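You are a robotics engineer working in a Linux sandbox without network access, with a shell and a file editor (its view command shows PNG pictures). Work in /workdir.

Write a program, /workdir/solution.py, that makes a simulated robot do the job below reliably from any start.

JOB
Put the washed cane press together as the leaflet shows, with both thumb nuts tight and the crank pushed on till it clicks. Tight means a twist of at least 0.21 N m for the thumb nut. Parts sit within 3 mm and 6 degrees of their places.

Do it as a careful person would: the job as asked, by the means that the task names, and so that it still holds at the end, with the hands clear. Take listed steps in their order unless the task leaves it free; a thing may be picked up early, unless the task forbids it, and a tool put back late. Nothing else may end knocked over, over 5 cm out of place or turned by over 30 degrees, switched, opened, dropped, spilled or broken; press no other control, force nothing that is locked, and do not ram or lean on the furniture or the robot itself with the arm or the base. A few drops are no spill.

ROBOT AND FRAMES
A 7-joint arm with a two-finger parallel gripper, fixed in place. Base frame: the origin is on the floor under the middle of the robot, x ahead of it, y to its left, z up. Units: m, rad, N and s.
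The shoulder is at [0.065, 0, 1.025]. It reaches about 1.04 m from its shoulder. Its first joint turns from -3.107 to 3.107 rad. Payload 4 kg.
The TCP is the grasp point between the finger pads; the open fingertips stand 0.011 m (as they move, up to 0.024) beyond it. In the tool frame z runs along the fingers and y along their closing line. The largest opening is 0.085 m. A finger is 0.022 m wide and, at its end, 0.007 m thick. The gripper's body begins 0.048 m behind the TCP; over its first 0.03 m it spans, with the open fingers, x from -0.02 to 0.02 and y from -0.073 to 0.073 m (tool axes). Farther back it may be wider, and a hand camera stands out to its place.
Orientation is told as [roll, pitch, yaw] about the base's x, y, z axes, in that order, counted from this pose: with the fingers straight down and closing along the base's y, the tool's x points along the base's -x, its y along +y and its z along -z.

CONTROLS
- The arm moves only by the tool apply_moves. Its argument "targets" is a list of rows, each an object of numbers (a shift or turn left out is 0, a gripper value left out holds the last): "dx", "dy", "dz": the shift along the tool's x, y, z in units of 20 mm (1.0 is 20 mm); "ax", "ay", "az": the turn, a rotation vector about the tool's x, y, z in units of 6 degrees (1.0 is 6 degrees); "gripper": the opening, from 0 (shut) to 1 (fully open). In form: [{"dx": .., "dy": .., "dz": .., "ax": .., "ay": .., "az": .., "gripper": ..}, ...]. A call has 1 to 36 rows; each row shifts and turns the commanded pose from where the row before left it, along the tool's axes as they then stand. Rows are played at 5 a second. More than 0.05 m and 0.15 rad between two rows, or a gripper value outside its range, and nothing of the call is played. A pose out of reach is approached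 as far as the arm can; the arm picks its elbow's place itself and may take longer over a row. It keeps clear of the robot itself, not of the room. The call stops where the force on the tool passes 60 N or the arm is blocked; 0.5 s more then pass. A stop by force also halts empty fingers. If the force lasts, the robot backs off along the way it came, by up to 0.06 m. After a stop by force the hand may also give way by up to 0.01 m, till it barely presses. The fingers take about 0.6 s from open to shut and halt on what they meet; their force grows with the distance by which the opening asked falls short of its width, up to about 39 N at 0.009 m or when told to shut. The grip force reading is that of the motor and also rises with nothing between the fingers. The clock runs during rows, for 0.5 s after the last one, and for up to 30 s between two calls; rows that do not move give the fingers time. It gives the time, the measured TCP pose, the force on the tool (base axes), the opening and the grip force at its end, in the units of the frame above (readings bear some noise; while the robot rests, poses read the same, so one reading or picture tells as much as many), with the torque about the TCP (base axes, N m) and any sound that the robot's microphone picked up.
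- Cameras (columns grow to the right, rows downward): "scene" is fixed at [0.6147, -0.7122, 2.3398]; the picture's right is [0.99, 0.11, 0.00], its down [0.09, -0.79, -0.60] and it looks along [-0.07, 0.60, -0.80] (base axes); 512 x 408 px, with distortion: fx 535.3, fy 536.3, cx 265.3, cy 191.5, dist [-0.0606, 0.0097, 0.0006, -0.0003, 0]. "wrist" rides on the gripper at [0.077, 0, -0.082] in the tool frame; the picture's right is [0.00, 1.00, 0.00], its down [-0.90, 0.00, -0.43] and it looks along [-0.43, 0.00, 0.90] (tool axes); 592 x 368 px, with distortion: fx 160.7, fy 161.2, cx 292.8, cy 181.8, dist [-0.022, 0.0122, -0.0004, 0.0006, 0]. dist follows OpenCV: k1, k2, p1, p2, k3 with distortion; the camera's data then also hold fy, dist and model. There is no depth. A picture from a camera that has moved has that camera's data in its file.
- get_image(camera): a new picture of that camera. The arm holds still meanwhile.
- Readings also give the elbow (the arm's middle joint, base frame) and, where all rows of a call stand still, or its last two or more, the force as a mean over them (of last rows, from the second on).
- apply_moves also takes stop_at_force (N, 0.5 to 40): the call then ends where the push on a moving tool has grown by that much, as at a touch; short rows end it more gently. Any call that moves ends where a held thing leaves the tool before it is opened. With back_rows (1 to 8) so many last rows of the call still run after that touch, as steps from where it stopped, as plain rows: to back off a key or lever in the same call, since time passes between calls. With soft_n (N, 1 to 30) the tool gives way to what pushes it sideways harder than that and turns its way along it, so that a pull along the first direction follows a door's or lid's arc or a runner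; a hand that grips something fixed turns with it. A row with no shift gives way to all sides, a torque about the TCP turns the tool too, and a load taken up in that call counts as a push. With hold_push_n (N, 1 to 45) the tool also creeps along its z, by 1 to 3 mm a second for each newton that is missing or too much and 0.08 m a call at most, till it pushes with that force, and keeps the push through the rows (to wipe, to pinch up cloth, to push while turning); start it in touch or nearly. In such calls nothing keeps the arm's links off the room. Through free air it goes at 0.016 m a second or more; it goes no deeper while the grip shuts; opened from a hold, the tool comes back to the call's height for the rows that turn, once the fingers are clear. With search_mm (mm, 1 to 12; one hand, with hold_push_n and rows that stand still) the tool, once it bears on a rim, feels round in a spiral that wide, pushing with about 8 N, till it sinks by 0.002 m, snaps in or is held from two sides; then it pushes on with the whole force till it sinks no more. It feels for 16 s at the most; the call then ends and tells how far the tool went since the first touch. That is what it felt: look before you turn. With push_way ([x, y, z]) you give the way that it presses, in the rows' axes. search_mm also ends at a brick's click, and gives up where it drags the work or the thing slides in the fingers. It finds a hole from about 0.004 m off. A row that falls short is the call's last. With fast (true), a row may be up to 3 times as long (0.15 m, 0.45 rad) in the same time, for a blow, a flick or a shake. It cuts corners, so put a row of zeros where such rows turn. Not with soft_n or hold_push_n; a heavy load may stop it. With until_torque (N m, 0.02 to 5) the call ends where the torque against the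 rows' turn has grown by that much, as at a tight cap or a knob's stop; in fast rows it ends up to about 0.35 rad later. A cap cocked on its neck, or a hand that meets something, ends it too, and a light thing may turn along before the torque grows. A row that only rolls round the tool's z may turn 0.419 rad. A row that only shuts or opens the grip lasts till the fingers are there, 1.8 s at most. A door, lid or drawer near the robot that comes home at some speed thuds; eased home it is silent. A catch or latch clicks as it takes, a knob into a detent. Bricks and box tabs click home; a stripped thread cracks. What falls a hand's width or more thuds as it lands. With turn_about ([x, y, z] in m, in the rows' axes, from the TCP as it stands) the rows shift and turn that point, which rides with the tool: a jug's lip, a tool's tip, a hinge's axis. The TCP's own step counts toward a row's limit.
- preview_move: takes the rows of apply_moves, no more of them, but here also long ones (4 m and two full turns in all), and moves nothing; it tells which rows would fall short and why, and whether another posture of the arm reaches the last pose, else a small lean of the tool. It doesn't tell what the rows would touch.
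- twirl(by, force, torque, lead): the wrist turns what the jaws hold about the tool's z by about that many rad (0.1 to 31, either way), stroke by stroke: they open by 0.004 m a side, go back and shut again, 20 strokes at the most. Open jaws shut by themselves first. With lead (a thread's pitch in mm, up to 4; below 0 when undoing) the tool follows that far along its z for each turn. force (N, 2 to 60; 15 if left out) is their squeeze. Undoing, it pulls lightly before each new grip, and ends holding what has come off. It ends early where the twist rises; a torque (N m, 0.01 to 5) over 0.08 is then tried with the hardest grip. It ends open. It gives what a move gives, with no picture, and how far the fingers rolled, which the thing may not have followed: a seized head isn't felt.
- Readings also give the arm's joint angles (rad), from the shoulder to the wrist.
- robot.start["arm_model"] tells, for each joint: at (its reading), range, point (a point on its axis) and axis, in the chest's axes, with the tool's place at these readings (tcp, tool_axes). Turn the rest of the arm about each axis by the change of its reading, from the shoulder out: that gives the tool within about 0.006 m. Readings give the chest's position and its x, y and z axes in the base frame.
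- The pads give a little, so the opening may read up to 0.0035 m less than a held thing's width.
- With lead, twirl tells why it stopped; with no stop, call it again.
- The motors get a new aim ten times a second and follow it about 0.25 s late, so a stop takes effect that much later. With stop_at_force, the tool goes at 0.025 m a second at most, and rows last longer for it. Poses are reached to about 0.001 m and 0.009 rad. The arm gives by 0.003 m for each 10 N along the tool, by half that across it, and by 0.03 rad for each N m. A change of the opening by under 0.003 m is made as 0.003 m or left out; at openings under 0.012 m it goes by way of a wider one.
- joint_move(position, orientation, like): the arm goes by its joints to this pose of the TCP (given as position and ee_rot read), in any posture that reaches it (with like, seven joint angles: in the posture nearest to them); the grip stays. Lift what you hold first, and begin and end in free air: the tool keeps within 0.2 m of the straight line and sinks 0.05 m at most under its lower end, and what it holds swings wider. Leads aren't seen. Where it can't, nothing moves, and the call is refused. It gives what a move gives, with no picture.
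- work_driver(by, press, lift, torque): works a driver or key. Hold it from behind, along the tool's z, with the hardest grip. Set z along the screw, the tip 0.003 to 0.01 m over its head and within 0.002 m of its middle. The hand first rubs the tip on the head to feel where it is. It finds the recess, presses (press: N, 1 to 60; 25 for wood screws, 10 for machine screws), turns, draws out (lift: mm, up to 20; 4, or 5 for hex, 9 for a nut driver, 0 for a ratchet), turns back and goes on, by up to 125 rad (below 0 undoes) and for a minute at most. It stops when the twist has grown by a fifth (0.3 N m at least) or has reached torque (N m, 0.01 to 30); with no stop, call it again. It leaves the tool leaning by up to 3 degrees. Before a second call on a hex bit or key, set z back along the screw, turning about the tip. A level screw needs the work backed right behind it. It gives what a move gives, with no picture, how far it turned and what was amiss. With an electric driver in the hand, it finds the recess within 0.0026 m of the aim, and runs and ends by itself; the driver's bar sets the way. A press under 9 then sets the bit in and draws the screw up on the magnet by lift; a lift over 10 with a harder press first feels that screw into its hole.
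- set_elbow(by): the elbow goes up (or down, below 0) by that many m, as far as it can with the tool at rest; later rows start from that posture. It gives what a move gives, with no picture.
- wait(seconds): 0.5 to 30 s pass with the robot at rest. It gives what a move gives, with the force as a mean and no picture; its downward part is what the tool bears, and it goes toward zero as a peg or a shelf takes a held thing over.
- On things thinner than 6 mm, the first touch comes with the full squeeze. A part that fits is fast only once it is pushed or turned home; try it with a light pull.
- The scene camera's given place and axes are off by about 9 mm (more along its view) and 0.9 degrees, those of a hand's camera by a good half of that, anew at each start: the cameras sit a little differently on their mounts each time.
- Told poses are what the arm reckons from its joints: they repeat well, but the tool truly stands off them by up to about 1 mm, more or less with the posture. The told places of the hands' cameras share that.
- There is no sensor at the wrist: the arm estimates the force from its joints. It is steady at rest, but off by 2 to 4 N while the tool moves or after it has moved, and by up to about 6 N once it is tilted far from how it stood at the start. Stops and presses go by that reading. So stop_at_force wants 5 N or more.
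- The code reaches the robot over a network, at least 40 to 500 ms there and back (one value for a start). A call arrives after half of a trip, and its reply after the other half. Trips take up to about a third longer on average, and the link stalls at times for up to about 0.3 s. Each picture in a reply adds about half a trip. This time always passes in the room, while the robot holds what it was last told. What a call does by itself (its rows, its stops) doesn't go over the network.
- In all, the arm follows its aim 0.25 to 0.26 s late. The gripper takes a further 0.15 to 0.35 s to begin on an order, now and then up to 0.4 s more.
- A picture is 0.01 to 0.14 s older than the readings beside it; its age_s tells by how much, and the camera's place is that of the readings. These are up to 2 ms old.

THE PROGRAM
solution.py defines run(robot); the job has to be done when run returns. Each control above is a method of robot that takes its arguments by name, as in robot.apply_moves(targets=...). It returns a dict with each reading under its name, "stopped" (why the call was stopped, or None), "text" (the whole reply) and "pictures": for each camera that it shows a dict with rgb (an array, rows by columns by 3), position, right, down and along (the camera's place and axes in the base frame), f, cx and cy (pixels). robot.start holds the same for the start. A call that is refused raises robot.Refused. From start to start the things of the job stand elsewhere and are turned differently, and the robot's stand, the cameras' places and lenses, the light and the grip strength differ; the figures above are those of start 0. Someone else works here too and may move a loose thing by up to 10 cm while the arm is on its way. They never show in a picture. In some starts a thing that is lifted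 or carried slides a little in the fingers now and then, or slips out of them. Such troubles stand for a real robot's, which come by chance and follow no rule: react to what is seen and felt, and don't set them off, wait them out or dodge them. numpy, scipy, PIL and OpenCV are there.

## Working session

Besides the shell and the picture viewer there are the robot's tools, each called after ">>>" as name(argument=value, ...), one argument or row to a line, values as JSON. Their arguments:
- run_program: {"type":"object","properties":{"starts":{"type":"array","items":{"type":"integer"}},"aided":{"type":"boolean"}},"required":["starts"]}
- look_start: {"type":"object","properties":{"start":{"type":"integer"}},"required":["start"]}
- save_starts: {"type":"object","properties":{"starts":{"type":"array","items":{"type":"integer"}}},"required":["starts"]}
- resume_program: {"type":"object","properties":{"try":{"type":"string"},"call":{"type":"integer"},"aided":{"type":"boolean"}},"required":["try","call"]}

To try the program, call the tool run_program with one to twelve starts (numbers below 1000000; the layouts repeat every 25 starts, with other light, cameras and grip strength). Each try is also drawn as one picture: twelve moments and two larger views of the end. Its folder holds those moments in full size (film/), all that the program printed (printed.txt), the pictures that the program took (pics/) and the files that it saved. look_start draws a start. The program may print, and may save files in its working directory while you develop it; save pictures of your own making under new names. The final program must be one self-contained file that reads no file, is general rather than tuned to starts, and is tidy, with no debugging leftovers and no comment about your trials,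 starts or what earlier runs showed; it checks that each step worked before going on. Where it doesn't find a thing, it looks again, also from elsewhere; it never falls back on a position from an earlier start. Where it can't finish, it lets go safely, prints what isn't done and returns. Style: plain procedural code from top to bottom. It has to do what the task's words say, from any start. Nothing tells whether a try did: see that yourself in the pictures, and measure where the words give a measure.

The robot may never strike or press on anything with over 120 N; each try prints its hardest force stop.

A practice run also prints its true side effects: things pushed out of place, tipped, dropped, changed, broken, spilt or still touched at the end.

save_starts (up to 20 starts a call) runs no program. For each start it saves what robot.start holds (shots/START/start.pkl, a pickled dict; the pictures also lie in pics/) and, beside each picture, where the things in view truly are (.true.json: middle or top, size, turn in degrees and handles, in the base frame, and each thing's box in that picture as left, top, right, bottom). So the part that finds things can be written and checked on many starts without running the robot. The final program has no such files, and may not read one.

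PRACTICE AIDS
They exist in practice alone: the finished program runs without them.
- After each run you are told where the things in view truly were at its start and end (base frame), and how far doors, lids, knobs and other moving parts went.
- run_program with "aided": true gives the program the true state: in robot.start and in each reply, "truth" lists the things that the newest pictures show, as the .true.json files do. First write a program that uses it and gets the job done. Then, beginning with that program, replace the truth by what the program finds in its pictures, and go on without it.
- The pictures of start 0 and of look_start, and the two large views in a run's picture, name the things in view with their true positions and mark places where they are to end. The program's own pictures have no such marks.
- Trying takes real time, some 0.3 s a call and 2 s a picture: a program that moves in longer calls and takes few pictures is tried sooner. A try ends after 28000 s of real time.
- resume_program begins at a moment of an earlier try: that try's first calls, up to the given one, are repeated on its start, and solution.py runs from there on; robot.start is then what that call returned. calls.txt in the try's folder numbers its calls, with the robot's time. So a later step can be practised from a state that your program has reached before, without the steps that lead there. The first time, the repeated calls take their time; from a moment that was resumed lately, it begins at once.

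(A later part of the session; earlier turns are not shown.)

```bash
cd /workdir && sed -n 620,1230p solution.py
```

```text
LOOKS = {
    "yoke": looks("green", [0], (PI * X, (PI - 0.615) * X), (LEVEL, 0.565 * X, -0.565 * X)),
    "strainer": looks("red", [0, 1, 2, 3, 4], (PI / 2 * X, PI / 2 * Y)),
    "crank": looks("brown", [2], (PI * X,)),
    "pan": looks("steel", [0]),
    "pressure roller": looks("black", [0], lift=0.009),
    "drive roller": looks("steel", [0], lift=0.009),
    "block": looks("brass", [0, 1, 2], (PI / 2 * X, PI / 2 * Y)),
    "nut": looks("black", [0], (PI * X, PI / 2 * X)),
    "cradle": looks("wood", [0]),
    "yoke rest": looks("wood", [0]),
    "frame": looks("green", [0]),
    "leaflet": looks("steel", [0]),
}


def yawed(model, T, angle):
    return nudged(T, np.r_[0, 0, 0, 0, 0, angle], carry(T, model.middle))


def period_of(model, T):
    """The yaw after which a thing that lies so looks the same again; zero if it is round."""
    for angle, period in ((0.5, 0), (PI, PI)):
        if depths(model, carry(inv(T) @ yawed(model, T, angle), model.points[::3])).min(1).max() < 0.003:
            return period
    return 2 * PI


def lying(kind, turn, spot=(0, 0), yaw=0.0):
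    """The pose of a thing that lies on the table, turned so, with its middle over the spot."""
    model, T = MODELS[kind], spin(yaw * Z) @ spin(turn)
    foot = carry(T, model.corners)[:, 2].min()
    return pose([*(spot - carry(T, model.middle)[:2]), W.table - foot]) @ T


def top_view(views, height, blockers):
    """The pictures laid out on a level plane, averaged over those that show each spot."""
    points = np.dstack([GRID, np.full(GRID.shape[:2], height)])
    coarse = cv2.resize(points, None, fx=1 / 3, fy=1 / 3)
    total, weights = 1e-3, 1e-3
    for view in views:
        shown = in_sight(view, coarse.reshape(-1, 3), blockers).reshape(coarse.shape[:2]).astype(np.float32)
        shown = cv2.resize(cv2.erode(shown, np.ones((3, 3))), points.shape[1::-1])
        weight = (shown / np.square(points - view.camera[:3, 3]).sum(2) ** 2)[..., None]
        total, weights = total + weight * sample(view.balanced, pixels(view, points)), weights + weight
    balanced = (total / weights).astype(np.float32)
    return SimpleNamespace(balanced=balanced, colours={}, field=edge_field(150 * balanced @ OPPONENT.T, 0.8))


def footprint(solids, T, origin, shape):
    """The cells that the solids cover, seen from above; origin is the place of the first cell."""
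    mask = np.zeros(shape, np.uint8)
    for corners in solids:
        spots = (carry(T, corners)[:, :2] - origin)[:, ::-1] / CELL * 16
        cv2.fillConvexPoly(mask, cv2.convexHull(spots.round().astype(np.int32)), 255, cv2.LINE_AA, 4)
    return mask.astype(np.float32) / 255


def likely_spots(top, kind, turn, allowed, count):
    """The poses at which the thing's colour and outline match the top view best."""
    model, shows = MODELS[kind], LOOKS[kind]
    half = int(model.radius / CELL) + 4
    yaws = np.arange(0, max(period_of(model, spin(turn)) - 0.01, 0.01), min(0.008 / model.radius, 0.3))
    scores = []
    for yaw in yaws:
        patch = (lying(kind, turn, yaw=yaw), -half * CELL, (2 * half + 1,) * 2)
        whole, tinted = footprint(model.solids, *patch), footprint([model.solids[k] for k in shows.solids], *patch)
        edges = edge_field(np.dstack([whole * 200] * 3), 0.8)
        colours = tinted / tinted.sum()
        if shows.colour != "steel":
            ring = cv2.dilate(whole, np.ones((7, 7))) - cv2.dilate(whole, np.ones((3, 3)))
            colours -= 0.7 * ring / ring.sum()
        scores.append(cv2.filter2D(colour_map(top, shows.colour), -1, colours) + 1.5 * sum(
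            cv2.filter2D(top.field[..., k], -1, edges[..., k]) for k in (0, 1)) / norm(edges, axis=2).sum())
    best, which, found = np.max(scores, 0) * allowed, np.argmax(scores, 0), []
    for _ in range(count):
        cell = np.unravel_index(best.argmax(), best.shape)
        found.append(lying(kind, turn, GRID[cell], yaws[which[cell]]))
        best[norm(GRID - GRID[cell], axis=2) < max(0.02, 0.4 * model.radius)] = 0
    return found


@lru_cache
def other_solids(kind):
    """Models of those solids of a thing that need not have its colour."""
    return [make_model([corners / MM], 50) for k, corners in enumerate(MODELS[kind].solids) if k not in LOOKS[kind].solids]


def colour_fill(views, kind, T, blockers):
    """How well the thing's inside has its colour in the pictures."""
    shows, blockers = LOOKS[kind], [*blockers, *((model, T) for model in other_solids(kind))]
    mixer, inside = np.random.default_rng(0), []
    for corners in (MODELS[kind].solids[k] for k in shows.solids):
        inside.append(0.2 * corners.mean(0) + 0.8 * mixer.dirichlet([1.5 / len(corners)] * len(corners), 60) @ corners)
    points = carry(T, np.vstack(inside))
    values = [sample(colour_map(view, shows.colour), pixels(view, points)[None])[0][in_sight(view, points, blockers)]
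              for view in views]
    return np.concatenate(values + [[0]]).mean()


def likeness(views, kind, T, blockers=()):
    return edge_support(views, MODELS[kind], T, blockers)[0] * (0.3 + 0.7 * colour_fill(views, kind, T, blockers))


def is_shown(view, kind, T, blockers):
    """Whether a picture has the thing at this pose; glare may take its colour, but not its outline."""
    return edge_support([view], MODELS[kind], T, blockers)[0] > 0.45 or likeness([view], kind, T, blockers) > 0.28


def best_views(views, kind, T, blockers, count):
    points = carry(T, MODELS[kind].points[::5])
    return sorted(views, key=lambda view: -in_sight(view, points, blockers).mean() ** 2
                  / norm(points.mean(0) - view.camera[:3, 3]))[:count]


def fit_near(views, kind, T, blockers, askew, span=0.01, twist=0.12):
    """The best pose of a lying thing near T; also tried end for end, where only details tell its ends apart.
    One that is askew may lie on something else, at any height and tilt."""
    model = MODELS[kind]
    period = period_of(model, T)
    squarish = kind == "block"
    twists = np.arange(-7, 9) * PI / 16 if squarish else np.unique(np.arange(-2, 3) * twist)
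    starts = [yawed(model, T, a + b) for a in twists for b in np.arange(0, period - 0.1, PI)] or [T]
    rise = 0.005 if askew else 0.003 if kind == "yoke" or LOOKS[kind].lift else 0.0007
    tilt = 0.1 if askew else 0.05 if kind == "yoke" else 0
    slack = [0.005, 0.005, rise, tilt, tilt, 0.15 * (period > 0)]
    return best_fit(views, model, starts, shift_grid(span, 0.0015), slack, blockers, 6 if squarish else 3)


def fit_leaning(views, kind, T, blockers):
    """The best pose near T of a thing that leans on something or lies on top of it."""
    model = MODELS[kind]
    spot = carry(T, model.middle)[:2]
    tilts = [LEVEL] + [angle * heading(k * PI / 4) for angle in (0.2, 0.4, 0.6) for k in range(8)]
    ends = np.arange(0, max(period_of(model, T), PI) - 0.1, PI)
    starts = [lying(kind, (spin(tilt) @ T)[:3, :3], spot, end) for tilt in tilts for end in ends]
    shifts = np.vstack([shift_grid(0.016, 0.002) + lift * Z for lift in np.arange(0, 0.025, 0.006)])
    return best_fit(views, model, starts, shifts, [0.005] * 3 + [0.15] * 3, blockers, 8, reaches=(3, 3, 2, 2, 1.5, 1.5))


def all_of(kind):
    return [thing for thing in W.things if thing.kind == kind]


def solid_things(*but):
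    """Model and pose of all that stands on the table or in the press."""
    return [(MODELS[thing.kind], thing.pose) for thing in W.things
            if thing.pose is not None and thing is not W.held and all(thing is not other for other in but)]


def middle_of(thing):
    return carry(thing.pose, MODELS[thing.kind].middle)


def is_something_else(thing, T):
    """Whether what shows at this pose is the other thing of its kind, or has been mistaken for it before."""
    known = thing.mistaken + [middle_of(other) for other in all_of(thing.kind) if other.pose is not None]
    return any(norm(carry(T, MODELS[thing.kind].middle) - middle) < 0.018 for middle in known)


def sighting(views, thing, T, askew, strayed):
    """A pose that the pictures suggest for a thing, with a score that sinks where it overlaps its neighbours."""
    model, blockers = MODELS[thing.kind], solid_things()
    score = likeness(views, thing.kind, T, blockers)
    if strayed:
        bulk = solid_things(*(other for other in W.things if other.kind in EASILY_MOVED and not other.fixed))
        score = max(score, edge_support(views, model, T, blockers)[0] - 0.27) * (clearance(model, [T], bulk) > -0.005)
        overlap = np.clip(-clearance(model, [T], blockers), 0, 0.006)
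        askew, score = askew or overlap > 0, score - 10 * overlap
    score = 0 if is_something_else(thing, T) else score - 0.04 * askew
    return SimpleNamespace(pose=T, askew=askew, views=views, score=score)


def ranked(sightings):
    return sorted(sightings, key=lambda seen: -seen.score)


def leaning_sightings(thing, flat):
    """Sightings of the thing at a tilt, from the best of those that have it lie flat."""
    found = []
    for count in (4, 1):
        for seen in ranked(flat + found)[:count]:
            T = fit_leaning(seen.views, thing.kind, seen.pose, solid_things())
            found.append(sighting(seen.views, thing, T, True, True))
    return [seen for seen in found if seen.score > max(ranked(flat)[0].score + 0.03, 0.43)]


def search(views, things, strayed, near=None):
    """Looks for these things in the pictures, anywhere in reach or only round a place, and sets their poses.
    Things that have strayed may have tipped over or landed on something."""
    tops = {}
    region = (norm(GRID - SHOULDER[:2], axis=2) < 0.95) & ((GRID - W.frame[:2, 3]) @ W.frame[:2, 1] > W.front + 0.005)
    region &= norm(GRID - W.frame[:2, 3], axis=2) < 0.75 if near is None else norm(GRID - near[:2], axis=2) < 0.18
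    for thing in things:
        thing.pose = None
    for thing in things:
        kind, shows, blockers = thing.kind, LOOKS[thing.kind], solid_things()
        height = 0.03 if MODELS[kind].half[2] > 0.0135 else 0.012
        if height not in tops:
            tops[height] = top_view(views, W.table + height, blockers)
        free = region.astype(np.float32)
        for other in W.things:
            colours = (shows.colour, LOOKS[other.kind].colour)
            rules_out = colours[0] == colours[1] if strayed else "wood" not in colours
            if rules_out and other.pose is not None and other is not W.held:
                free *= 1 - footprint(MODELS[other.kind].solids, other.pose, GRID[0, 0], free.shape)
        count = 10 if shows.colour == "steel" else 4      # steel is as grey as much else
        spots = [likely_spots(tops[height], kind, turn, free, count) for turn in (shows.rests if strayed else shows.lies)]
        supports = {(shows.lift, False), (0, False), (0.01, True)} if strayed else {(shows.lift, False)}
        found = []
        for rank in zip(*spots):
            for T, (lift, askew) in product(rank, supports):
                clearest = best_views(views, kind, T, blockers, 4)
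                T = fit_near(clearest, kind, pose(lift * Z) @ T, blockers, askew)
                found.append(sighting(clearest, thing, T, askew, strayed))
            if ranked(found)[0].score > 0.45:
                break
        if strayed and kind in PINCHES and ranked(found)[0].score < 0.66:
            found += leaning_sightings(thing, found)
        best = ranked(found)[0]
        if best.score > 0.3:
            thing.pose, thing.askew, thing.views = best.pose, best.askew, best.views if best.askew else []


# ---------------------------------------------------------------- grips and ways

def pinch(point, closing, width, bite, room=16, cost=0.0, way=-Z):
    """A place to hold a part (mm): the point between the pads, their closing line, the part's width there,
    how far beyond the point the fingers may reach along their way, and how much wider they open."""
    return SimpleNamespace(point=np.array(point) * MM, closing=closing, width=width * MM, bite=bite * MM,
                           opening=min((width + room) * MM, FULL_OPEN), cost=cost, way=way)


def altered(record, **changes):
    return SimpleNamespace(**{**vars(record), **changes})


def roller_pinches():
    return [pinch((0, 0, 0), np.cos(a) * Y + np.sin(a) * Z, 48, 12 - 14 * abs(a), 14, abs(a),
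                  np.sin(a) * Y - np.cos(a) * Z) for a in (0, 0.2, -0.2, 0.35, -0.35)]


def from_both_ends(pinches, middle):
    """The pinches, and the same from the other side of the level plane at this height (mm)."""
    return pinches + [altered(spot, point=spot.point + 2 * (middle * MM - spot.point[2]) * Z, way=Z) for spot in pinches]


def from_the_side(point, closing, width, bite):
    """Pinches for a part that has tipped over."""
    return [pinch(point, closing, width, bite, 14, 0.5, side * np.cross(closing, Z)) for side in (1, -1)]


PINCHES = {
    "pan": [pinch((0, -83.7, 22), Y, 2.7, 14, 22), pinch((0, -83.7, 22), Y, 2.7, 8, 16, 0.4),
            pinch((0, -28.8, 14), Y, 2.5, 8, 22, 1),
            pinch((45, 0, 22), X, 2.7, 14, 22, 1), pinch((-45, 0, 22), X, 2.7, 14, 22, 1)],
    "strainer": [pinch((0, 0, 44), Y, 6, 12), pinch((0, 0, 44), X, 22, 12, cost=0.1)]
    + [pinch((30 * side, 0, 10), Y, 50, 9, 14, 1.5, way) for side in (1, -1) for way in (Z, -Z, -side * X)]
    + from_the_side((0, 0, 40), X, 22, 10) + from_the_side((0, 0, 40), Y, 6, 10),
    "drive roller": roller_pinches(),
    "block": from_both_ends([pinch((0, 0, 27), X, 23, 7.5, 14), pinch((0, 0, 24), Y, 28, 8, 14, 1)], 18.5)
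    + from_the_side((0, 0, 18.5), X, 23, 8) + from_the_side((0, 0, 18.5), Y, 28, 8),
    "pressure roller": roller_pinches(),
    "yoke": [pinch((0, 0, 22), Y, 14, 11), pinch((0, 0, 22), X, 43, 11, cost=0.1)]
    + [pinch((0, 32 * side, 3.75), Z, 7.5, 12, 14, 1, -side * Y) for side in (1, -1)]
    + [pinch((55 * side, 0, -13), X, 10, 10, 14, 1, Z) for side in (1, -1)],
    "nut": from_both_ends([pinch((0, 0, 11), heading(k * PI / 6), 31.5, 7, 14) for k in range(6)], 9.5)
    + from_the_side((0, 0, 11), X, 31.5, 9),
    "crank": from_both_ends([pinch((x, 0, 0), Y, 26, 10.5, 14, 0.04 * (7 - x)) for x in (7, 5, 3, 1)]
                            + [pinch((x, 82, 0), Y, 25, 10, 14, 0.006 * x) for x in (50, 80)]
                            + [pinch((23.6, 45, 0), X, 6.4, 9, 16, 0.8), pinch((80, 82, 0), Y, 25, 5, 10, 1.5)], 0),
}


@lru_cache
def grips_of(kind):
    """Each pinch with the camera on either side and with leans about the closing line; poses in the part's axes."""
    grips = []
    for spot, side, lean in product(PINCHES[kind], (1, -1), np.radians(np.arange(-48, 49, 6))):
        along = Rotation.from_rotvec(lean * spot.closing).apply(spot.way)
        axes = np.column_stack([np.cross(side * spot.closing, along), side * spot.closing, along])
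        depth = max((spot.bite - PAD_HALF * abs(np.sin(lean))) / np.cos(lean), 0.005)
        excess = depth * np.cos(lean) + PAD_HALF * abs(np.sin(lean)) - spot.bite
        aside = -excess / (axes[:, 0] @ spot.way) if lean else 0     # a leaning pad holds nearer to its lower corner
< truncated lines 287-312 >
... clearance(model, poses, obstacles):
    """The least gap between a model at these poses and the obstacles or the table."""
    least = 0.03
    for T in poses:
        corners = carry(T, model.corners)
        least = min(least, corners[:, 2].min() - W.table + 0.002)
        for other, P in obstacles:
            others = carry(P, other.corners)
            if (corners.min(0) < others.max(0) + least).all() and (others.min(0) < corners.max(0) + least).all():
                least = min(least, gap(model, T, other, P))
        if least < 0:
            break
    return least


def strain(T):
    """How awkward a tool pose is for the arm; infinite where the arm can't work."""
    joints = posture(T) if lean_of(T) < 1.05 and abs(T[2, 1]) < 0.87 else None
    if joints is None or (T[:3, 3] - WRIST * T[:3, 2])[2] < W.table + 0.2:
        return np.inf
    outward = -T[:3, 2] @ heading(bearing(T[:3, 3]))
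    elbow, bend, roll = joints[3], joints[5], abs(joints[6])
    return (lean_of(T) ** 2 + 2 * max(outward - 0.3, 0) + 2 * max(0.4 - elbow, 0)
            + 2 * max(0.35 - abs(bend), 0) + 0.7 * (bend < 0) + 2 * max(roll - 2.4, 0) ** 2 + 0.02 * roll)


def place(T, entry=0.02, out=Z, seat=False):
    """Where a part lies or is to go, and how far and which way it moves straight to come free from there."""
    return SimpleNamespace(pose=T, entry=entry, out=out, seat=seat)


def way_gap(spot, grip, kind, obstacles):
    """The least gap on the way up from a place, for the open hand and for the part that it lifts."""
    T, model, hand = spot.pose @ grip.pose, MODELS[kind], hand_model(grip.opening)
    free = pose((spot.entry + 0.005) * spot.out) @ T
    way = [T, backed_off(T, 0.015, spot.out)] + way_up(backed_off(T, 0.03, spot.out), W.table + 0.31)
    if any(posture(step) is None for step in way + [free]):
        return -1
    least = 0.03
    for solid, poses, against, allowance in (
            (hand, [T, backed_off(T, 0.015), backed_off(T, 0.03)], [(model, spot.pose)], 0.003),
            (hand_model(grip.width), [T], obstacles, 0), (hand, way, obstacles, 0),
            (model, [pose(h * Z) @ free @ inv(grip.pose) for h in (0.01, 0.03, 0.05)], obstacles, 0.003)):
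        if least > 0:
            least = min(least, clearance(solid, poses, against) + allowance)
    return least


def cheapest_route(costs, seats):
    """The (place, grip) pairs that lead from place 0 to a seat in at most three moves; costs[place, grip]."""
    to_go, moves = np.where(seats, 0, np.inf), {}
    for _ in range(3):
        arrivals = costs + to_go[:, None]
        totals = costs + arrivals.min(0) + 2
        for k in np.flatnonzero(totals.min(1) < to_go):
            grip = totals[k].argmin()
            to_go[k], moves[k] = totals[k, grip], (grip, arrivals[:, grip].argmin())
    route, k = [], 0
    while k in moves:
        grip, after = moves[k]
        route += [(k, grip), (after, grip)]
        k = after
    return route


def plan_move(thing, goals):
    """The easiest grip and the place to go next, on a route that ends at one of the goals that are seats."""
    obstacles, grips, places = solid_things(thing), grips_of(thing.kind), [place(thing.pose)] + goals
    costs = np.array([[grip.cost / 2 + strain(spot.pose @ grip.pose) for grip in grips] for spot in places])
    costs += [[1.5 * apart(spot.pose, thing.pose)[0]] for spot in places]
    costs[0] += [1.5 * sum(grip.point is point for point in thing.misses) for grip in grips]
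    seats, checked = np.array([spot.seat for spot in places]), set()
    if thing.kind == "crank":       # it can only be pushed on straight when held by the hub
        costs[np.ix_(seats, [grip.point[1] > 0 for grip in grips])] = np.inf
    while route := cheapest_route(costs, seats):
        fresh = [pair for pair in route if pair not in checked]
        if not fresh:
            return grips[route[0][1]], places[route[1][0]]
        k, g = fresh[0]
        least = way_gap(places[k], grips[g], thing.kind, obstacles)
        costs[k, g] += 150 * max(0.006 - least, 0) if least > 0.001 else np.inf
        checked.add((k, g))


def parking_places(thing, turns=None):
    """Poses on free stretches of the table where a part can be put down: turned so, or else as it can rest."""
    hull = ConvexHull(W.known_table).equations
    spots = GRID[::5, ::5].reshape(-1, 2)
    spots = spots[(spots @ hull[:, :2].T + hull[:, 2]).max(1) < -0.04]
    spots = spots[(spots - W.frame[:2, 3]) @ W.frame[:2, 1] > W.front + 0.08]
    taken = np.vstack([carry(T, model.points[::4])[:, :2] for model, T in solid_things(thing)])
    room = np.array([norm(taken - spot, axis=1).min() for spot in spots]) - MODELS[thing.kind].radius
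    merit = (np.minimum(room, 0.06) - 0.25 * np.abs(norm(spots - SHOULDER[:2], axis=1) - 0.5)
             - 0.1 * norm(spots - middle_of(thing)[:2], axis=1))
    places = []
    for _ in range(3):
        best = merit.argmax()
        if room[best] > 0.005:
            places += [place(lying(thing.kind, turn, spots[best], yaw))
                       for turn in turns or LOOKS[thing.kind].rests for yaw in np.arange(12) * PI / 6]
        merit[norm(spots - spots[best], axis=1) < 0.12] = -1
    return places


def load():
    """Model and pose, in the tool's axes, of the hand and of what it holds."""
    return [(hand_model(round(W.opening, 3)), np.eye(4))] + ([(MODELS[W.held.kind], W.in_hand)] if W.held else [])


def room_along(way):
    """The least gap that the hand and what it holds keep from all else at these tool poses."""
    return min(clearance(model, [T @ P for T in way], solid_things()) for model, P in load())


def free_way_up(T, height):
    """The way straight up from T; where that would brush something, one that steps aside first."""
    straight = way_up(T, height)
    if room_along(straight[1:]) > 0:
        return straight
    asides = [within_reach(pose(0.05 * heading(k * PI / 4)) @ T) for k in range(8)]
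    best = max((line(T, aside, 0.005) + way_up(aside, height)[1:] for aside in asides), key=room_along)
    return [T] + best if room_along(best) > 0.002 else straight


def travel(goal):
    """Up, across by the joints at a height that clears the press and the leaflet, and down to the goal."""
    corners = np.vstack([carry(T, model.corners) for model, T in load()])
    tall = [(MODELS[thing.kind], thing.pose) for thing in all_of("leaflet") if thing.pose is not None]
    for height in W.table + np.arange(0.27, 0.5, 0.015):
        up, down = free_way_up(W.tool, height), free_way_up(goal, height)
        start, end = posture(up[-1]), posture(down[-1])
        if end is None:
            continue
        start = np.array(W.reply["joint angles"]) if start is None else start
        across = [tool_at(q) for q in np.linspace(start, end, 15)]
        if (min(carry(T, corners)[:, 2].min() for T in across) > W.table + 0.25
                and min(clearance(model, [T @ P for T in across], tall) for model, P in load()) > 0.025):
            break
    else:
        raise NoWay("there is no free way across")
    if len(up) > 2 or W.tool[2, 3] < height - 0.002:
        move(up[1:])
    swing_to(down[-1])
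    if apart(down[-1], goal)[0] > 0.002:
        move(down[-2::-1])


def at_height(T, height):
    return within_reach(pose((height - T[2, 3]) * Z) @ T)


def least_height(T):
    """The TCP's height at which the load passes over the loose things, and the forearm over the press."""
    foot = min(carry(T @ P, model.corners)[:, 2].min() for model, P in load())
    return W.table + max(T[2, 3] - foot + 0.065, WRIST * T[2, 2] + 0.29)


def stops_round_press(goal, like):
    """The tool's stops, held like this pose, on its way round the front of the press to where it goes in to the goal.
    For a goal on top that is the press's side, far from the table's edge."""
    now, then = carry(inv(W.frame), [W.tool[:3, 3], goal[:3, 3]])
    if now[2] > 0.2:
        return []
    first = np.arctan2(now[0], -now[1])
    last = np.arctan2(then[0], -then[1]) if then[2] < 0.15 else np.copysign(PI / 2, now[0] + then[0])
    corners = [angle for angle in np.array([-3, -1, 1, 3]) * np.sign(last - first) * PI / 4
               if (angle - first) * (last - angle) > 0 and abs(angle - first) > 0.35]
    stops = []
    for angle in corners + [last]:
        ray = np.array([np.sin(angle), -np.cos(angle)])
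        spot = carry(W.frame, [*(ray / np.abs(ray).max() * [0.19, 0.16]), now[2]])
        swung = spin((bearing(spot) - bearing(like[:3, 3])) * Z) @ like
        stops.append(within_reach(pose(spot, swung[:3, :3])))
    return stops + [within_reach(pose(spot, goal[:3, :3]))]


def low_way(stops):
    """Poses straight from stop to stop, turned as the joints would turn them and no higher than need be;
    None where there is no such way."""
    if any(posture(stop) is None for stop in stops):
        return None
    ends = [(T[:2, 3], room_along([at_height(T, max(T[2, 3], least_height(T)))])) for T in (stops[0], stops[-1])]
    track, heights = [stops[0]], [stops[0][2, 3]]
    for A, B in zip(stops, stops[1:]):
        swing = posture(B) - posture(A)
        count = 1 + int(max(apart(A, B)[0] / 0.027, np.abs(swing).max() / 0.11))
        for share in np.arange(1, count + 1) / count:
            T = pose(between(A, B, share)[:3, 3], tool_at(posture(A) + share * swing)[:3, :3])
            margin = min(0.02, *(0.8 * room + 0.2 * norm(T[:2, 3] - spot) for spot, room in ends))
            height = max(least_height(T), B[2, 3])
            while room_along([at_height(T, height)]) < margin and height < W.table + 0.4:
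                height += 0.015
            track.append(T)
            heights.append(height)
    way = [stops[0], *map(at_height, track, maximum_filter1d(heights, 3)), stops[-1]]
    way = [T for A, B in zip(way, way[1:]) for T in line(A, B, 0.03)]
    joints = [W.reply["joint angles"]] + [posture(T) for T in way]
    smooth = all(q is not None for q in joints) and np.abs(np.diff(joints, axis=0)).max() < 0.4
    return way if smooth and room_along(way) > 0.001 else None


def bring(goal):
    """Brings the held part to just short of its place, low over the table so that it can't fall far."""
    T = within_reach(pose((goal.entry + 0.015) * goal.out) @ goal.pose @ inv(W.in_hand))
    routes = [stops_round_press(T, like) for like in (W.tool, T)] + ([] if goal.seat else [[]])
    ways = list(filter(None, (low_way([W.tool, *stops, T]) for stops in routes)))
    if ways:
        move(min(ways, key=lambda way: sum((step[2, 3] - W.table) ** 3 for step in way)))
    else:
        travel(T)


# ---------------------------------------------------------------- getting to know the table

USUAL_TABLE = 0.74
LEFTMOST = 1.55     # the farthest that the arm swings left to look round; beyond is the robot's mast
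CAMERA_MOUNT = pose([0.0769, 0, -0.0815], [-0.3488, -0.349, 1.5428])
LOOSE_KINDS = ("yoke", "strainer", "crank", "pan", "pressure roller", "drive roller", "block", "block", "nut", "nut",
               "cradle", "yoke rest")


def loose_things():
    return [thing for thing in W.things if not thing.fixed and thing is not W.held]


def lookout(angle, reach=0.6, height=0.3):
    return within_reach(upright([*(SHOULDER + reach * heading(angle))[:2], W.table + height], angle))


def frame_in(view):
    """The frame's pose from one picture, and how well its outline is supported there."""
    green = sum(cv2.blur(sample(colour_map(view, "green"), pixels(view, np.dstack(
        [GRID, np.full(GRID.shape[:2], W.table + h)]))), (31, 31)) for h in (0.01, 0.06, 0.11, 0.16))
    green *= (norm(GRID - SHOULDER[:2], axis=2) < 0.8) & (GRID[..., 0] > 0.1)
    spot = GRID[np.unravel_index(green.argmax(), green.shape)]
    starts = [pose([*spot, W.table], a * Z) for a in np.radians(np.arange(0, 360, 8))]
    T = best_fit([view], MODELS["frame"], starts, shift_grid(0.1, 0.004), [0.01, 0.01, 0.01, 0, 0, 0.05])
    return T, edge_support([view], MODELS["frame"], T)[0]


def fit_frame(views, hand, pads, mount, rough):
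    """The camera's mount and the frame's pose that suit the pictures best, and the share of the outline they explain."""
    frame = MODELS["frame"]
    for view in views:
        view.camera = view.tool @ mount
    starts = [nudged(rough, [0, 0, z, 0, 0, a], rough[:3, 3]) for z in (-0.01, 0, 0.01) for a in (-0.04, 0, 0.04)]
    first = best_fit(views, frame, starts, shift_grid(0.02, 0.002), [0.01] * 3 + [0, 0, 0.05])

    def poses_at(x):
        return mount @ pose(x[:3], x[3:6]), nudged(first, x[6:], first[:3, 3])

    def sights_at(x):
        camera, T = poses_at(x)
        return [(view, view.tool @ camera, frame, T, ()) for view in views] + [(hand, camera, pads, np.eye(4), ())]

    slack = [0.004] * 3 + [0.015] * 3 + [0.01] * 3 + [0.001, 0.001, 0.03]
    camera, T = poses_at(fit_edges(sights_at, slack, (4, 3, 3, 2, 2, 1.5, 1.5, 1.5)))
    return camera, T, edge_support(views, frame, T)[0]


def calibrate(views):
    """Finds how the hand camera sits on its mount, and the frame's pose, from pictures that differ by a roll.
    The frame looks much the same from both ends, so both are tried."""
    pads, brightest = pad_model(), np.max([view.balanced for view in views], 0)
    hand = altered(views[0], contrast=brightest * 150 @ OPPONENT.T, camera=W.mount, hand=[], field=None)
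    starts = [pose(z * Z) for z in np.arange(-0.011, 0.012, 0.002)]
    mount = inv(best_fit([hand], pads, starts, shift_grid(0.011, 0.001), [0.003] * 3 + [0] * 3)) @ W.mount
    fits = [fit_frame(views, hand, pads, mount, W.frame @ spin(end * Z)) for end in (0, PI)]
    W.mount, W.frame, support = max(fits, key=lambda fit: fit[2])
    W.table, W.things[0].pose, hand.camera = W.frame[2, 3], W.frame, W.mount
    for view in views:
        view.camera = view.tool @ W.mount
    return min(support, edge_support([hand], pads, np.eye(4))[0])


def learn_grey(views):
    """Takes the table's colour from a ring round the frame."""
    square = shift_grid(0.18, 0.01)
    ring = carry(W.frame, square[norm(square, axis=1) > 0.16])
    W.grey = np.median(np.vstack([sample(view.rgb, pixels(view, ring)[None])[0][in_sight(view, ring, solid_things())]
                                  for view in views]), 0)
    for view in views:
        balance(view)


def find_frame(hint):
    """Finds the frame with the hand camera, trying the hinted direction first; returns the pictures taken over it."""
    for angle in (bearing(hint[:3, 3]), 0.5, -0.2, 1.1, -0.8):
        travel(lookout(angle, 0.5, 0.33))
        W.frame, support = frame_in(look())
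        if support < 0.25:
            continue
        above = within_reach(upright(carry(W.frame, [0, -0.02, 0.3]), bearing(W.frame[:3, 3])))
        views = []
        for roll in (-1.35, -2.7, 0, 1.35, 2.7):
            swing_to(above @ spin(roll * Z))
            views.append(look())
        if calibrate(views) > 0.45:
            learn_grey(views)
            return views
```

```bash
cd /workdir && sed -n 1230,1810p solution.py
```

```text
            return views
        W.mount, W.table, W.things[0].pose = CAMERA_MOUNT, USUAL_TABLE, None
    raise Setback("the press frame isn't to be seen")


def find_leaflet(scene, hint, views):
    """The leaflet's stand, which the hand has to keep clear of; hint is the frame as the scene picture has it."""
    model = MODELS["leaflet"]
    starts = [hint @ pose(0.3 * Y, a * Z) for a in np.radians(np.arange(-36, 37, 3))]
    T = best_fit([scene], model, starts, shift_grid(0.48, 0.008), [0.01, 0.01, 0.002, 0, 0, 0.05], keep=4)
    T = W.frame @ inv(hint) @ T
    views = best_views(views, "leaflet", T, [], 4)
    starts = [T @ spin(a * Z) for a in (-0.04, -0.02, 0, 0.02, 0.04)]
    T = best_fit(views, model, starts, shift_grid(0.04, 0.003), [0.01, 0.01, 0, 0, 0, 0.05])
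    return T if edge_support(views, model, T)[0] > 0.35 else None


def find_front_edge(views):
    """Where the table ends in front of the press, along the frame's y."""
    xs, ys = np.arange(-0.4, 0.4, 0.01), np.arange(-0.5, -0.14, 0.004)
    points = carry(W.frame, [(x, y, 0) for y in ys for x in xs])
    steps = 0
    for view in views:
        shown = in_sight(view, points, solid_things()).reshape(len(ys), -1)
        colours = sample(view.balanced, pixels(view, points).reshape(len(ys), -1, 2))
        steps += (np.minimum(norm(colours[2:] - colours[:-2], axis=2), 0.15) * (shown[2:] & shown[:-2])).sum(1)
    return ys[1 + steps.argmax()]


def sweep(offsets, reach=0.6):
    views = []
    for angle in np.unique(np.minimum(bearing(W.frame[:3, 3]) + np.array(offsets), LEFTMOST)):
        try:
            travel(lookout(angle, reach))
        except NoWay:
            continue
        views.append(look())
    return views


def survey():
    scene = make_view(W.robot.start["pictures"]["scene"])
    hint, _ = frame_in(scene)
    views = find_frame(hint)
    all_of("leaflet")[0].pose = find_leaflet(scene, hint, views)
    views += sweep((-0.7, -0.35, 0.3, 0.6, 0.95))
    W.front = find_front_edge(views)
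    search(views, loose_things(), False)
    look_for([thing for thing in loose_things() if thing.kind in PINCHES and thing.pose is None])
    cradle, rollers = all_of("cradle")[0], all_of("drive roller") + all_of("pressure roller")
    if cradle.pose is None and all(roller.pose is not None for roller in rollers):      # it lies hidden under them
        cradle.pose = pose([*(rollers[0].pose + rollers[1].pose)[:2, 3] / 2, W.table], rollers[0].pose[:3, :3])
    W.known_table = np.vstack([carry(T, model.corners)[:, :2] for model, T in solid_things(*all_of("leaflet"))])


def views_round(point):
    """Pictures of a place from above, with the camera on three sides."""
    above = lookout(min(bearing(point), LEFTMOST), max(norm(point[:2] - SHOULDER[:2]), 0.36), 0.27)
    views = []
    for side in (-1.6, 0, 1.6):
        travel(above @ spin(side * Z))
        views.append(look())
    return views


def look_for(things, near=None):
    """Looks for things that aren't where they were: first round the place where they were, then all over.
    What has only been seen from afar is then looked at from above."""
    if near is not None:
        search(views_round(near), things, True, near)
    for reach in (0.6, 0.42):
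        missing = [thing for thing in things if thing.pose is None]
        if missing:
            search(sweep((-1.1, -0.7, -0.35, 0, 0.35, 0.7, 1.1), reach), missing, True)
    for thing in things:
        if thing.pose is not None and (near is None or norm((middle_of(thing) - near)[:2]) > 0.11):
            search(views_round(middle_of(thing)), [thing], True, middle_of(thing))


def has_moved(view, thing):
    """Whether a picture that shows the thing's place plainly has no such thing there."""
    blockers = solid_things(thing)
    if in_sight(view, carry(thing.pose, MODELS[thing.kind].points[::5]), blockers).mean() < 0.6:
        return False
    T = fit_near([view], thing.kind, thing.pose, blockers, thing.askew, 0.004, 0)
    return not is_shown(view, thing.kind, T, blockers)


def look_again(things):
    """Looks for these things afresh, from elsewhere, and marks those that are where they were thought to be."""
    for thing in things:
        thing.lost_at = middle_of(thing)
    look_for(things, np.mean([thing.lost_at for thing in things], 0))
    for thing in things:
        thing.confirmed = thing.pose is not None and norm(middle_of(thing) - thing.lost_at) < 0.004


def neighbours(thing, distance):
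    """The other loose things that reach to within this distance of a thing's middle."""
    return [other for other in loose_things() if other is not thing and other.pose is not None
            and norm((middle_of(other) - middle_of(thing))[:2]) < distance + MODELS[other.kind].radius]


# ---------------------------------------------------------------- handling

def see_held(view, in_the_open=True):
    """Measures how the held part sits between the pads, where it may have slid or swung; tells how clearly it shows."""
    kind, blockers = W.held.kind, solid_things()
    model, gripped, closing = MODELS[kind], view.tool @ W.gripped, view.tool[:3, 1]
    across = np.cross(closing, -Z) / norm(np.cross(closing, -Z))
    axes = np.column_stack([across, closing, np.cross(across, closing)])
    pads = carry(view.tool, (tip_of(W.opening) - 0.01) * Z)
    start, sinks = (gripped, np.arange(0, 0.009, 0.0005)) if in_the_open else (view.tool @ W.in_hand, [0])
    T = best_fit([view], model, [start], np.outer(sinks, axes[:, 2]), [0.0003, 0.0005, 0.001, 0.005, 0.02, 0.01],
                 blockers, axes=axes, about=pads)
    support, length = edge_support([view], model, T, blockers)
    if support < 0.52 and in_the_open:
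        rolls = np.arange(-12, 13) * 0.07 if kind == "crank" else [0]
        starts = [nudged(gripped @ spin(roll * X), np.r_[0, 0, 0, swing * closing], pads)
                  for swing in np.arange(-12, 13) * 0.06 for roll in rolls]
        shifts = shift_grid(0.009, 0.0015, across, axes[:, 2]) + 0.004 * axes[:, 2]
        slid = best_fit([view], model, starts, shifts, [0.002, 0.0005, 0.002, 0.05 if kind == "crank" else 0.01, 0.05, 0.02],
                        blockers, keep=5, axes=axes, about=pads)
        share, extent = edge_support([view], model, slid, blockers)
        if share > max(support + 0.1, 0.42) and share * extent > 1.15 * support * length:
            T, support, length, W.gripped = slid, share, extent, inv(view.tool) @ slid
    if support > 0.3 and length > 50:
        W.in_hand = inv(view.tool) @ T
    return support


def present_grip():
    return altered(W.grip, pose=inv(W.in_hand))


def see_frame(view):
    """The frame's pose as this picture has it, which cancels the arm's small errors at this posture."""
    blockers = solid_things(W.things[0]) + ([(MODELS[W.held.kind], view.tool @ W.in_hand)] if W.held else [])
    return refine([view], MODELS["frame"], W.frame, [0.001, 0.001, 0.0005, 0, 0, 0.002], blockers, (2, 1.5, 1.5))


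def close_in(thing, grip):
    """Brings the open hand just over the thing and measures it; tells whether all round it is as planned."""
    planned, views = thing.pose, []
    earlier = thing.views if thing.askew else []        # height and tilt show only from several sides
    travel(backed_off(thing.pose @ grip.pose, 0.1))
    set_fingers(grip.opening)
    for distance in (0.04, 0.035):
        views.append(look())
        blockers, gone = solid_things(thing), []
        T = fit_near(earlier + views, thing.kind, thing.pose, blockers, thing.askew, 0.008, 0.05)
        if is_shown(views[-1], thing.kind, T, blockers):
            thing.pose = T
        elif not thing.confirmed:
            gone.append(thing)
        if len(views) == 1:
            gone += [other for other in neighbours(thing, 0.16) if not other.confirmed and has_moved(views[0], other)]
        if gone:
            look_again(gone)
            return False
        distance_off, angle_off = apart(planned, thing.pose)
        if distance_off > 0.006 or angle_off > 0.15:
            return False
        settle(backed_off(thing.pose @ grip.pose, distance))
    return True


def take(thing, seats):
    """Picks the thing up; returns the place that this grip can bring it to."""
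    for other in W.things:
        other.confirmed = False
    for _ in range(5):
        if thing.pose is None:
            look_for([thing], thing.lost_at)
        if thing.pose is None:
            raise Unseen(f"the {thing.kind} isn't to be seen")
        plan = plan_move(thing, seats) or plan_move(thing, seats + parking_places(thing))
        if plan is None:
            raise NoWay(f"there is no grip on the {thing.kind} as it lies")
        grip, goal = plan
        if close_in(thing, grip):
            break
    else:
        raise Miss(f"the {thing.kind} isn't seen clearly")
    thing.misses.append(grip.point)     # until this pinch has held, others go before it
    if not play(line(W.tool, thing.pose @ grip.pose, 0.005), stop_at_force=10):
        raise Miss(f"the fingers met something over the {thing.kind}")
    set_fingers(0)
    if thing.confirmed and W.opening < 0.25 * grip.width:
        thing.mistaken.append(middle_of(thing))
        thing.pose = None
    if abs(W.opening - grip.width) > min(0.003, 0.5 * grip.width):
        raise Miss(f"the fingers did not close on the {thing.kind} as meant")
    W.held, W.grip, W.in_hand, thing.misses = thing, grip, inv(W.tool) @ thing.pose, []
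    W.in_hand[1, 3] -= carry(W.in_hand, grip.point)[1]
    W.gripped = W.in_hand
    go(within_reach(pose(0.04 * Z) @ W.tool), 0.01)
    see_held(look())
    return goal


def aim(goal, distance):
    """Holds the part this far short of its place, by fresh pictures; returns the place as these have it."""
    for _ in range(2):
        view = look()
        if see_held(view) < 0.2 and goal.seat:
            raise Setback(f"the {W.held.kind} has turned in the fingers")
        if goal.seat and way_gap(goal, present_grip(), W.held.kind, solid_things()) < -0.002:
            raise Setback(f"the {W.held.kind} has slid too far in the fingers")
        target = see_frame(view) @ inv(W.frame) @ goal.pose if goal.seat else goal.pose
        settle(pose(distance * goal.out) @ target @ inv(W.in_hand))
    return target


def short_of(target, out):
    """How far the held part still is from the target, along the way out."""
    middle = MODELS[W.held.kind].middle
    return (carry(W.tool @ W.in_hand, middle) - carry(target, middle)) @ out


def advance(target, out):
    """Moves the held part straight in till it touches something."""
    left = short_of(target, out)
    home = pose(-left * out) @ W.tool
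    legs = line(W.tool, pose(0.005 * out) @ home, 0.04) if left > 0.006 else []
    if all(play(line(W.tool, leg, 0.004), stop_at_force=9) for leg in legs):
        play(line(W.tool, pose(-0.008 * out) @ home, 0.001), stop_at_force=6)


def misfit(kind, T, target):
    """How far the part's middle is from its place, and by what angle it is turned from it."""
    middle = MODELS[kind].middle
    return norm(carry(T, middle) - carry(target, middle)), apart(T, target)[1]


def put(goal):
    """Sets the held part into its place, feeling for the way in where it catches; returns the place as seen."""
    bring(goal)
    height = goal.entry + 0.005
    leeway = 0.002 if W.held.kind == "pan" else 0.005      # the ribs that the pan may land on are low
    for _ in range(4):
        target = aim(goal, height)
        advance(target, goal.out)
        if goal.seat and short_of(target, goal.out) > leeway:
            press(-goal.out, 8, search_mm=4)
            advance(target, goal.out)
        see_held(look(), False)
        distance, angle = misfit(W.held.kind, W.tool @ W.in_hand, target)
        if short_of(target, goal.out) < leeway and distance < 0.007 and angle < 0.12 or not goal.seat:
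            return target
        go(pose((height - short_of(target, goal.out)) * goal.out) @ W.tool, 0.005)
    raise Setback(f"the {W.held.kind} doesn't go into its place")


def let_go():
    W.held.pose, W.held = W.tool @ W.in_hand, None
    set_fingers(W.grip.opening)


def park(goal):
    """Lays the held part on the table and backs off."""
    thing = W.held
    put(goal)
    let_go()
    thing.pose, thing.askew = goal.pose, False
    go(backed_off(W.tool, 0.035), 0.01)


def shows_seated(views, thing, target):
    """Whether the pictures show the part in its place rather than somewhere near it; also notes where it is."""
    model, blockers = MODELS[thing.kind], solid_things(thing)
    home = refine(views, model, target, [0.0008] * 3 + [0.012] * 3, blockers)
    shifts = np.vstack([shift_grid(0.008, 0.002) + h * Z for h in np.arange(0, 0.013, 0.002)])
    starts = [target] if thing.pose is None else [target, thing.pose]
    near = best_fit(views, model, starts, shifts, [0.003] * 3 + [0.05] * 3, blockers)
    at_home, nearby = (edge_support(views, model, T, blockers)[0] for T in (home, near))
    thing.pose = None if max(at_home, nearby) < 0.36 else near if nearby > at_home + 0.12 else home
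    thing.lost_at, thing.askew, thing.views = carry(target, model.middle), True, views
    return thing.pose is not None and all(np.less(misfit(thing.kind, thing.pose, target), (0.0028, 0.09)))


def is_seated(thing, target):
    """Checks from just above that the part is in its place, and in doubt from other sides too."""
    views = [look()]
    return shows_seated(views, thing, target) or shows_seated(views + views_round(target[:3, 3]), thing, target)


# ---------------------------------------------------------------- the leaflet's steps

DRIVE_AXIS, YOKE_TOP, NUT_START, SHAFT_END, HUB_HOME = 115, 206, 213, 95, 76.5
NUT_TORQUE, NUT_PITCH, NUT_CLEAR, STROKE = 0.32, 1.25, 0.042, 3.0


def seats_at(x, y, z, turns, entry, out=Z):
    """The seats at a place in the frame (mm) for these turns of the part."""
    return [place(W.frame @ pose(np.array([x, y, z]) * MM, turn), entry * MM, W.frame[:3, :3] @ out, True) for turn in turns]


def seats_of(kind, number):
    either_way = (LEVEL, PI * Z)
    rolls = (0, 0.2, -0.2, 0.35, -0.35)
    if kind == "pan":
        return seats_at(0, -29.6, 12, [LEVEL], 190)
    if kind == "strainer":
        pan = carry(inv(W.frame) @ all_of("pan")[0].pose, [0, -0.0562, 0]) / MM
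        return seats_at(pan[0], pan[1], 16, either_way, 30)
    if kind == "drive roller":
        return seats_at(0, 0, DRIVE_AXIS, [roll * X for roll in rolls], 92)
    if kind == "block":
        x = 55 * (1 - 2 * number)
        return seats_at(x, 0, 123, either_way, 76) + seats_at(x, 0, 160, (PI * X, PI * Y), 76)
    if kind == "pressure roller":
        return seats_at(0, 0, 168, [(spin(end) @ spin(roll * X))[:3, :3] for end in either_way for roll in rolls], 39)
    if kind == "yoke":
        return seats_at(0, 0, 198.5, either_way, 26)
    if kind == "nut":
        return seats_at(*STUDS[number], NUT_START, [k * PI / 6 * Z for k in range(12)], STUD_TOP - NUT_START)
    roll = see_shaft()
    return seats_at(HUB_HOME, 0, DRIVE_AXIS, [(roll + k * PI / 3) * X for k in range(6)], SHAFT_END - HUB_HOME + 3, X)


def see_shaft():
    """How the hexagon on the drive roller's end is turned, from a corner that points to the back."""
    model = make_model([hexagon([(76, 7.6), (91, 7.6), (95, 4.95)], 0)], 1)
    travel(beside_shaft(125, 125))
    set_fingers(FULL_OPEN)
    views = [look()]
    go(beside_shaft(115, 115, 0.55))
    views.append(look())
    rolls = np.radians(np.arange(-30, 30, 2))
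    fits = [refine(views, model, W.frame @ pose(DRIVE_AXIS * MM * Z, roll * X), [0.001, 0.0007, 0.0005, 0, 0, 0],
                   reaches=(2, 1.5, 1.5), axes=W.frame[:3, :3]) for roll in rolls]
    support = np.array([edge_support(views, model, T)[0] for T in fits])
    return np.angle(np.exp(6j * rolls) @ (support - support.min()) ** 4) / 6


def tighten(nut):
    """Runs a nut that sits on its stud down to the yoke and tightens it; tells whether the torque was reached.
    The wrist is wound back before each stroke, so that it stays well inside its range."""
    foot, lowest = nut.pose[:3, 3].copy(), W.table + YOKE_TOP * MM

    def over(roll, lift=0.0):
        return upright(foot + (tip_of(0.032) + 0.002 + lift) * Z, bearing(foot) + roll)

    go(backed_off(W.tool, 0.035), 0.01)
    travel(over(0, 0.03))
    set_fingers(NUT_CLEAR)
    go(over(STROKE / 2, 0.03))
    settle(over(STROKE / 2, 0.03))
    if not play(line(W.tool, over(STROKE / 2), 0.003), stop_at_force=10):
        raise Setback("the fingers met something over the nut")
    for _ in range(22):
        reply = note(W.robot.twirl(by=STROKE, force=15, torque=NUT_TORQUE, lead=NUT_PITCH))
        foot[2] = max(foot[2] - NUT_PITCH * MM * reply["fingers rolled"] / (2 * PI), lowest)
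        set_fingers(NUT_CLEAR)
        if reply["stopped"]:
            break
        move(line(W.tool, over(0), 0.01) + line(over(0), over(STROKE / 2), 0.01))
    nut.pose = pose(foot, nut.pose[:3, :3])
    go(backed_off(W.tool, 0.035), 0.01)
    return "torque asked" in str(reply["stopped"])


def push_on(goal):
    """Slides the crank's hub onto the shaft and pushes till it clicks."""
    bring(goal)
    W.clicked = False
    for _ in range(3):
        target = aim(goal, goal.entry)
        press(-goal.out, 8, search_mm=4)
        if W.clicked or short_of(target, goal.out) < 0.011:
            for force in (14, 20, 26):
                if not W.clicked:
                    press(-goal.out, force, 5)
            press(-goal.out, 1, 5)
            return
        go(pose((goal.entry - short_of(target, goal.out)) * goal.out) @ W.tool, 0.005)
    raise Setback("the crank doesn't go onto the shaft")


def beside_shaft(x, z, lean=0.3):
    """A tool pose on the crank side (mm in the frame), leaning clear of the press, with the camera outside."""
    return W.frame @ pose([x * MM, 0, z * MM], lean * Y) @ upright([0, 0, 0], 0)


def see_crank(crank):
    """How far the crank's hub stands off its place on the shaft, and by what angle the crank is off hanging
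    straight down; None if it isn't on the shaft."""
    view, model, blockers = look(), MODELS["crank"], solid_things(crank)
    hanging = W.frame @ pose([HUB_HOME * MM, 0, DRIVE_AXIS * MM], -PI / 2 * X)
    starts = [hanging @ spin(a * X) for a in np.radians(np.arange(-180, 180, 3))]
    T = best_fit([view], model, starts, np.outer(np.arange(-0.002, 0.016, 0.001), hanging[:3, 0]),
                 [0.003, 0.0005, 0.0005, 0.05, 0.005, 0.005], blockers, axes=W.frame[:3, :3], about=hanging[:3, 3])
    crank.pose, crank.lost_at = T if is_shown(view, "crank", T, blockers) else None, hanging[:3, 3]
    return None if crank.pose is None else ((inv(hanging) @ T)[0, 3], turn_of(inv(hanging) @ T)[0])


def push_home(standoff):
    """Pushes the hub on with the shut fingertips."""
    set_fingers(0)
    start = beside_shaft(HUB_HOME + 28 + 20 + standoff / MM, DRIVE_AXIS + 12)
    go(start, 0.01)
    for force in (12, 22, 32, 42):
        if force == 12 or not W.clicked:
            press(-W.frame[:3, 0], force, 10)
    go(start, 0.01)


def set_straight(crank, beyond):
    """Brings the handle to the lowest point, or this far beyond, between the fingers without squeezing it."""
    down = pose(beyond * W.frame[:3, 1]) @ beside_shaft(HUB_HOME + 76, DRIVE_AXIS - 82 + 12)
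    room = clearance(hand_model(FULL_OPEN), way_up(down, W.table + 0.2), solid_things(crank))
    if posture(down) is not None and room > 0.003:
        set_fingers(FULL_OPEN)
        go(pose(0.06 * Z) @ down)
        if play(line(W.tool, down, 0.01), stop_at_force=10):
            set_fingers(0.027)
            set_fingers(0.05)
        go(pose(0.06 * Z) @ down)


def fit_crank(crank):
    """Puts the crank on, unless it already hangs there; tells whether it has clicked home."""
    outside = beside_shaft(HUB_HOME + 65, DRIVE_AXIS + 45)
    seen = None
    if was_last_near(crank, outside[:3, 3], 0.08):
        travel(outside)
        seen = see_crank(crank)
    if seen is None:
        push_on(fetch(crank, seats_of("crank", 0)))
        let_go()
        go(W.tool @ pose(-0.04 * Z), 0.01)
        seen = see_crank(crank)
    if seen is not None and (seen[0] > 0.0025 or not W.clicked):
        travel(outside)
        push_home(seen[0])
        go(outside)
        set_fingers(0.05)
        seen = see_crank(crank)
    for beyond in (0.001, 0.0035, 0.001):
        if seen is not None and abs(seen[1]) > 0.045:
            travel(outside)
            set_straight(crank, -np.sign(seen[1]) * beyond)
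            go(outside)
            seen = see_crank(crank)
    return seen is not None and seen[0] < (0.003 if W.clicked else 0.0015)


def look_round(thing):
    """Looks afresh at a thing that can't be got at, and at all that lies near it."""
    look_again([thing] + neighbours(thing, 0.1))


def make_room(thing):
    """Lays the nearest other part aside, if there is one in the fingers' way."""
    def distance(other):
        return gap(MODELS[other.kind], other.pose, MODELS[thing.kind], thing.pose)

    others = [other for other in neighbours(thing, 0.15) if other.kind in PINCHES and distance(other) < 0.03]
    if others:
        nearest = min(others, key=distance)
        goal = take(nearest, [place(spot.pose, seat=True) for spot in parking_places(nearest)])
        park(place(goal.pose))


def fetch(thing, seats):
    """Takes the part in a grip that can bring it to a seat, putting it down for a new grip where need be."""
    for _ in range(4):
        goal = take(thing, seats)
        if goal.seat:
            return goal
        park(goal)
    raise Setback(f"there is no good grip on the {thing.kind}")


def was_last_near(thing, point, distance):
    """Whether the part was last seen, or was lost, over this point and off the table."""
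    last = thing.lost_at if thing.pose is None else middle_of(thing)
    return last is not None and norm((last - point)[:2]) < distance and last[2] > W.table + 0.022


def is_there_already(thing, seat):
    """Whether a part that was left or lost over its place is in it after all; a nut may be at any height on its stud."""
    middle = carry(seat.pose, MODELS[thing.kind].middle)
    if not was_last_near(thing, middle, 0.02):
        return False
    views = views_round(middle)
    sinks = (0, 0.0035, 0.007) if thing.kind == "nut" else (0,)
    return any(shows_seated(views, thing, pose(-sink * Z) @ seat.pose) for sink in sinks)


def fit_part(thing, number):
    """Brings one part into its place; tells whether it sits there."""
    if thing.kind == "crank":
        return fit_crank(thing)
    seats = seats_of(thing.kind, number)
    target = seats[0].pose
    if not is_there_already(thing, seats[0]):
        target = put(fetch(thing, seats))
        let_go()
    if thing.kind == "nut":
        return tighten(thing) and is_seated(thing, pose((YOKE_TOP - NUT_START) * MM * Z) @ target)
    go(backed_off(W.tool, 0.035), 0.01)
    return is_seated(thing, target)


def set_down():
    """Puts the held part on a free stretch of the table, flat or else as it hangs; failing that, back where it lay."""
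    grip = present_grip()
    for turns in (None, [(W.tool @ W.in_hand)[:3, :3]]):
        for spot in sorted(parking_places(W.held, turns), key=lambda spot: strain(spot.pose @ grip.pose))[:12]:
            if strain(spot.pose @ grip.pose) < np.inf and way_gap(spot, grip, W.held.kind, solid_things()) > -0.002:
                park(spot)
                return
    park(place(W.held.pose))


def recover():
    """After a setback: leaves the hand empty, open and above everything."""
    knocks = W.knocks
    for _ in range(3):
        try:
            if W.held:
                set_down()
            elif W.grip and W.opening < W.grip.opening - 0.003:
                set_fingers(W.grip.opening)
            if W.tool[2, 3] < W.table + 0.29:
                move(free_way_up(backed_off(W.tool, 0.02), W.table + 0.3))
            return
        except (Setback, W.robot.Refused) as trouble:
            print("Setback:", trouble)
            if W.knocks > knocks:
                return


def do_step(kind, number):
    """One step of the leaflet, tried afresh after a setback; tells whether it is done."""
    things = sorted((thing for thing in all_of(kind) if not thing.fixed), key=lambda thing: thing.pose is None)
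    thing, remedy, blocks, searches = things[0], None, 0, 0
    for _ in range(12):
        try:
            if remedy and thing.pose is not None:
                remedy(thing)
            remedy = None
            if fit_part(thing, number):
                thing.fixed = True
                return True
            print(f"Setback: the {kind} doesn't sit in its place")
        except (Setback, W.robot.Refused) as trouble:
            print("Setback:", trouble)
            recover()
            blocks += isinstance(trouble, NoWay)
            searches += isinstance(trouble, Unseen)
            remedy = {NoWay: (make_room, look_round)[blocks % 2], Miss: look_round}.get(type(trouble))
        if W.knocks > 1 or W.held or searches > 2:
            break
    return False


STEPS = (("pan", 0), ("strainer", 0), ("drive roller", 0), ("block", 0), ("block", 1), ("pressure roller", 0),
         ("yoke", 0), ("nut", 0), ("nut", 1), ("crank", 0))


def run(robot):
    W.robot, W.mount, W.grey, W.table = robot, CAMERA_MOUNT, None, USUAL_TABLE
    W.held, W.grip, W.clicked, W.knocks = None, None, False, 0
    W.things = [SimpleNamespace(kind=kind, fixed=kind not in LOOSE_KINDS, pose=None, lost_at=None, askew=False,
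                                confirmed=False, views=[], mistaken=[], misses=[])
                for kind in ("frame", "leaflet") + LOOSE_KINDS]
    note(robot.start)
    left = list(STEPS)
    try:
        survey()
        while left and do_step(*left[0]):
            left.pop(0)
    except (Setback, robot.Refused) as trouble:
        print("Setback:", trouble)
    recover()
    print("Not done: " + ", ".join(kind for kind, _ in left) if left else "The press is put together.")
```

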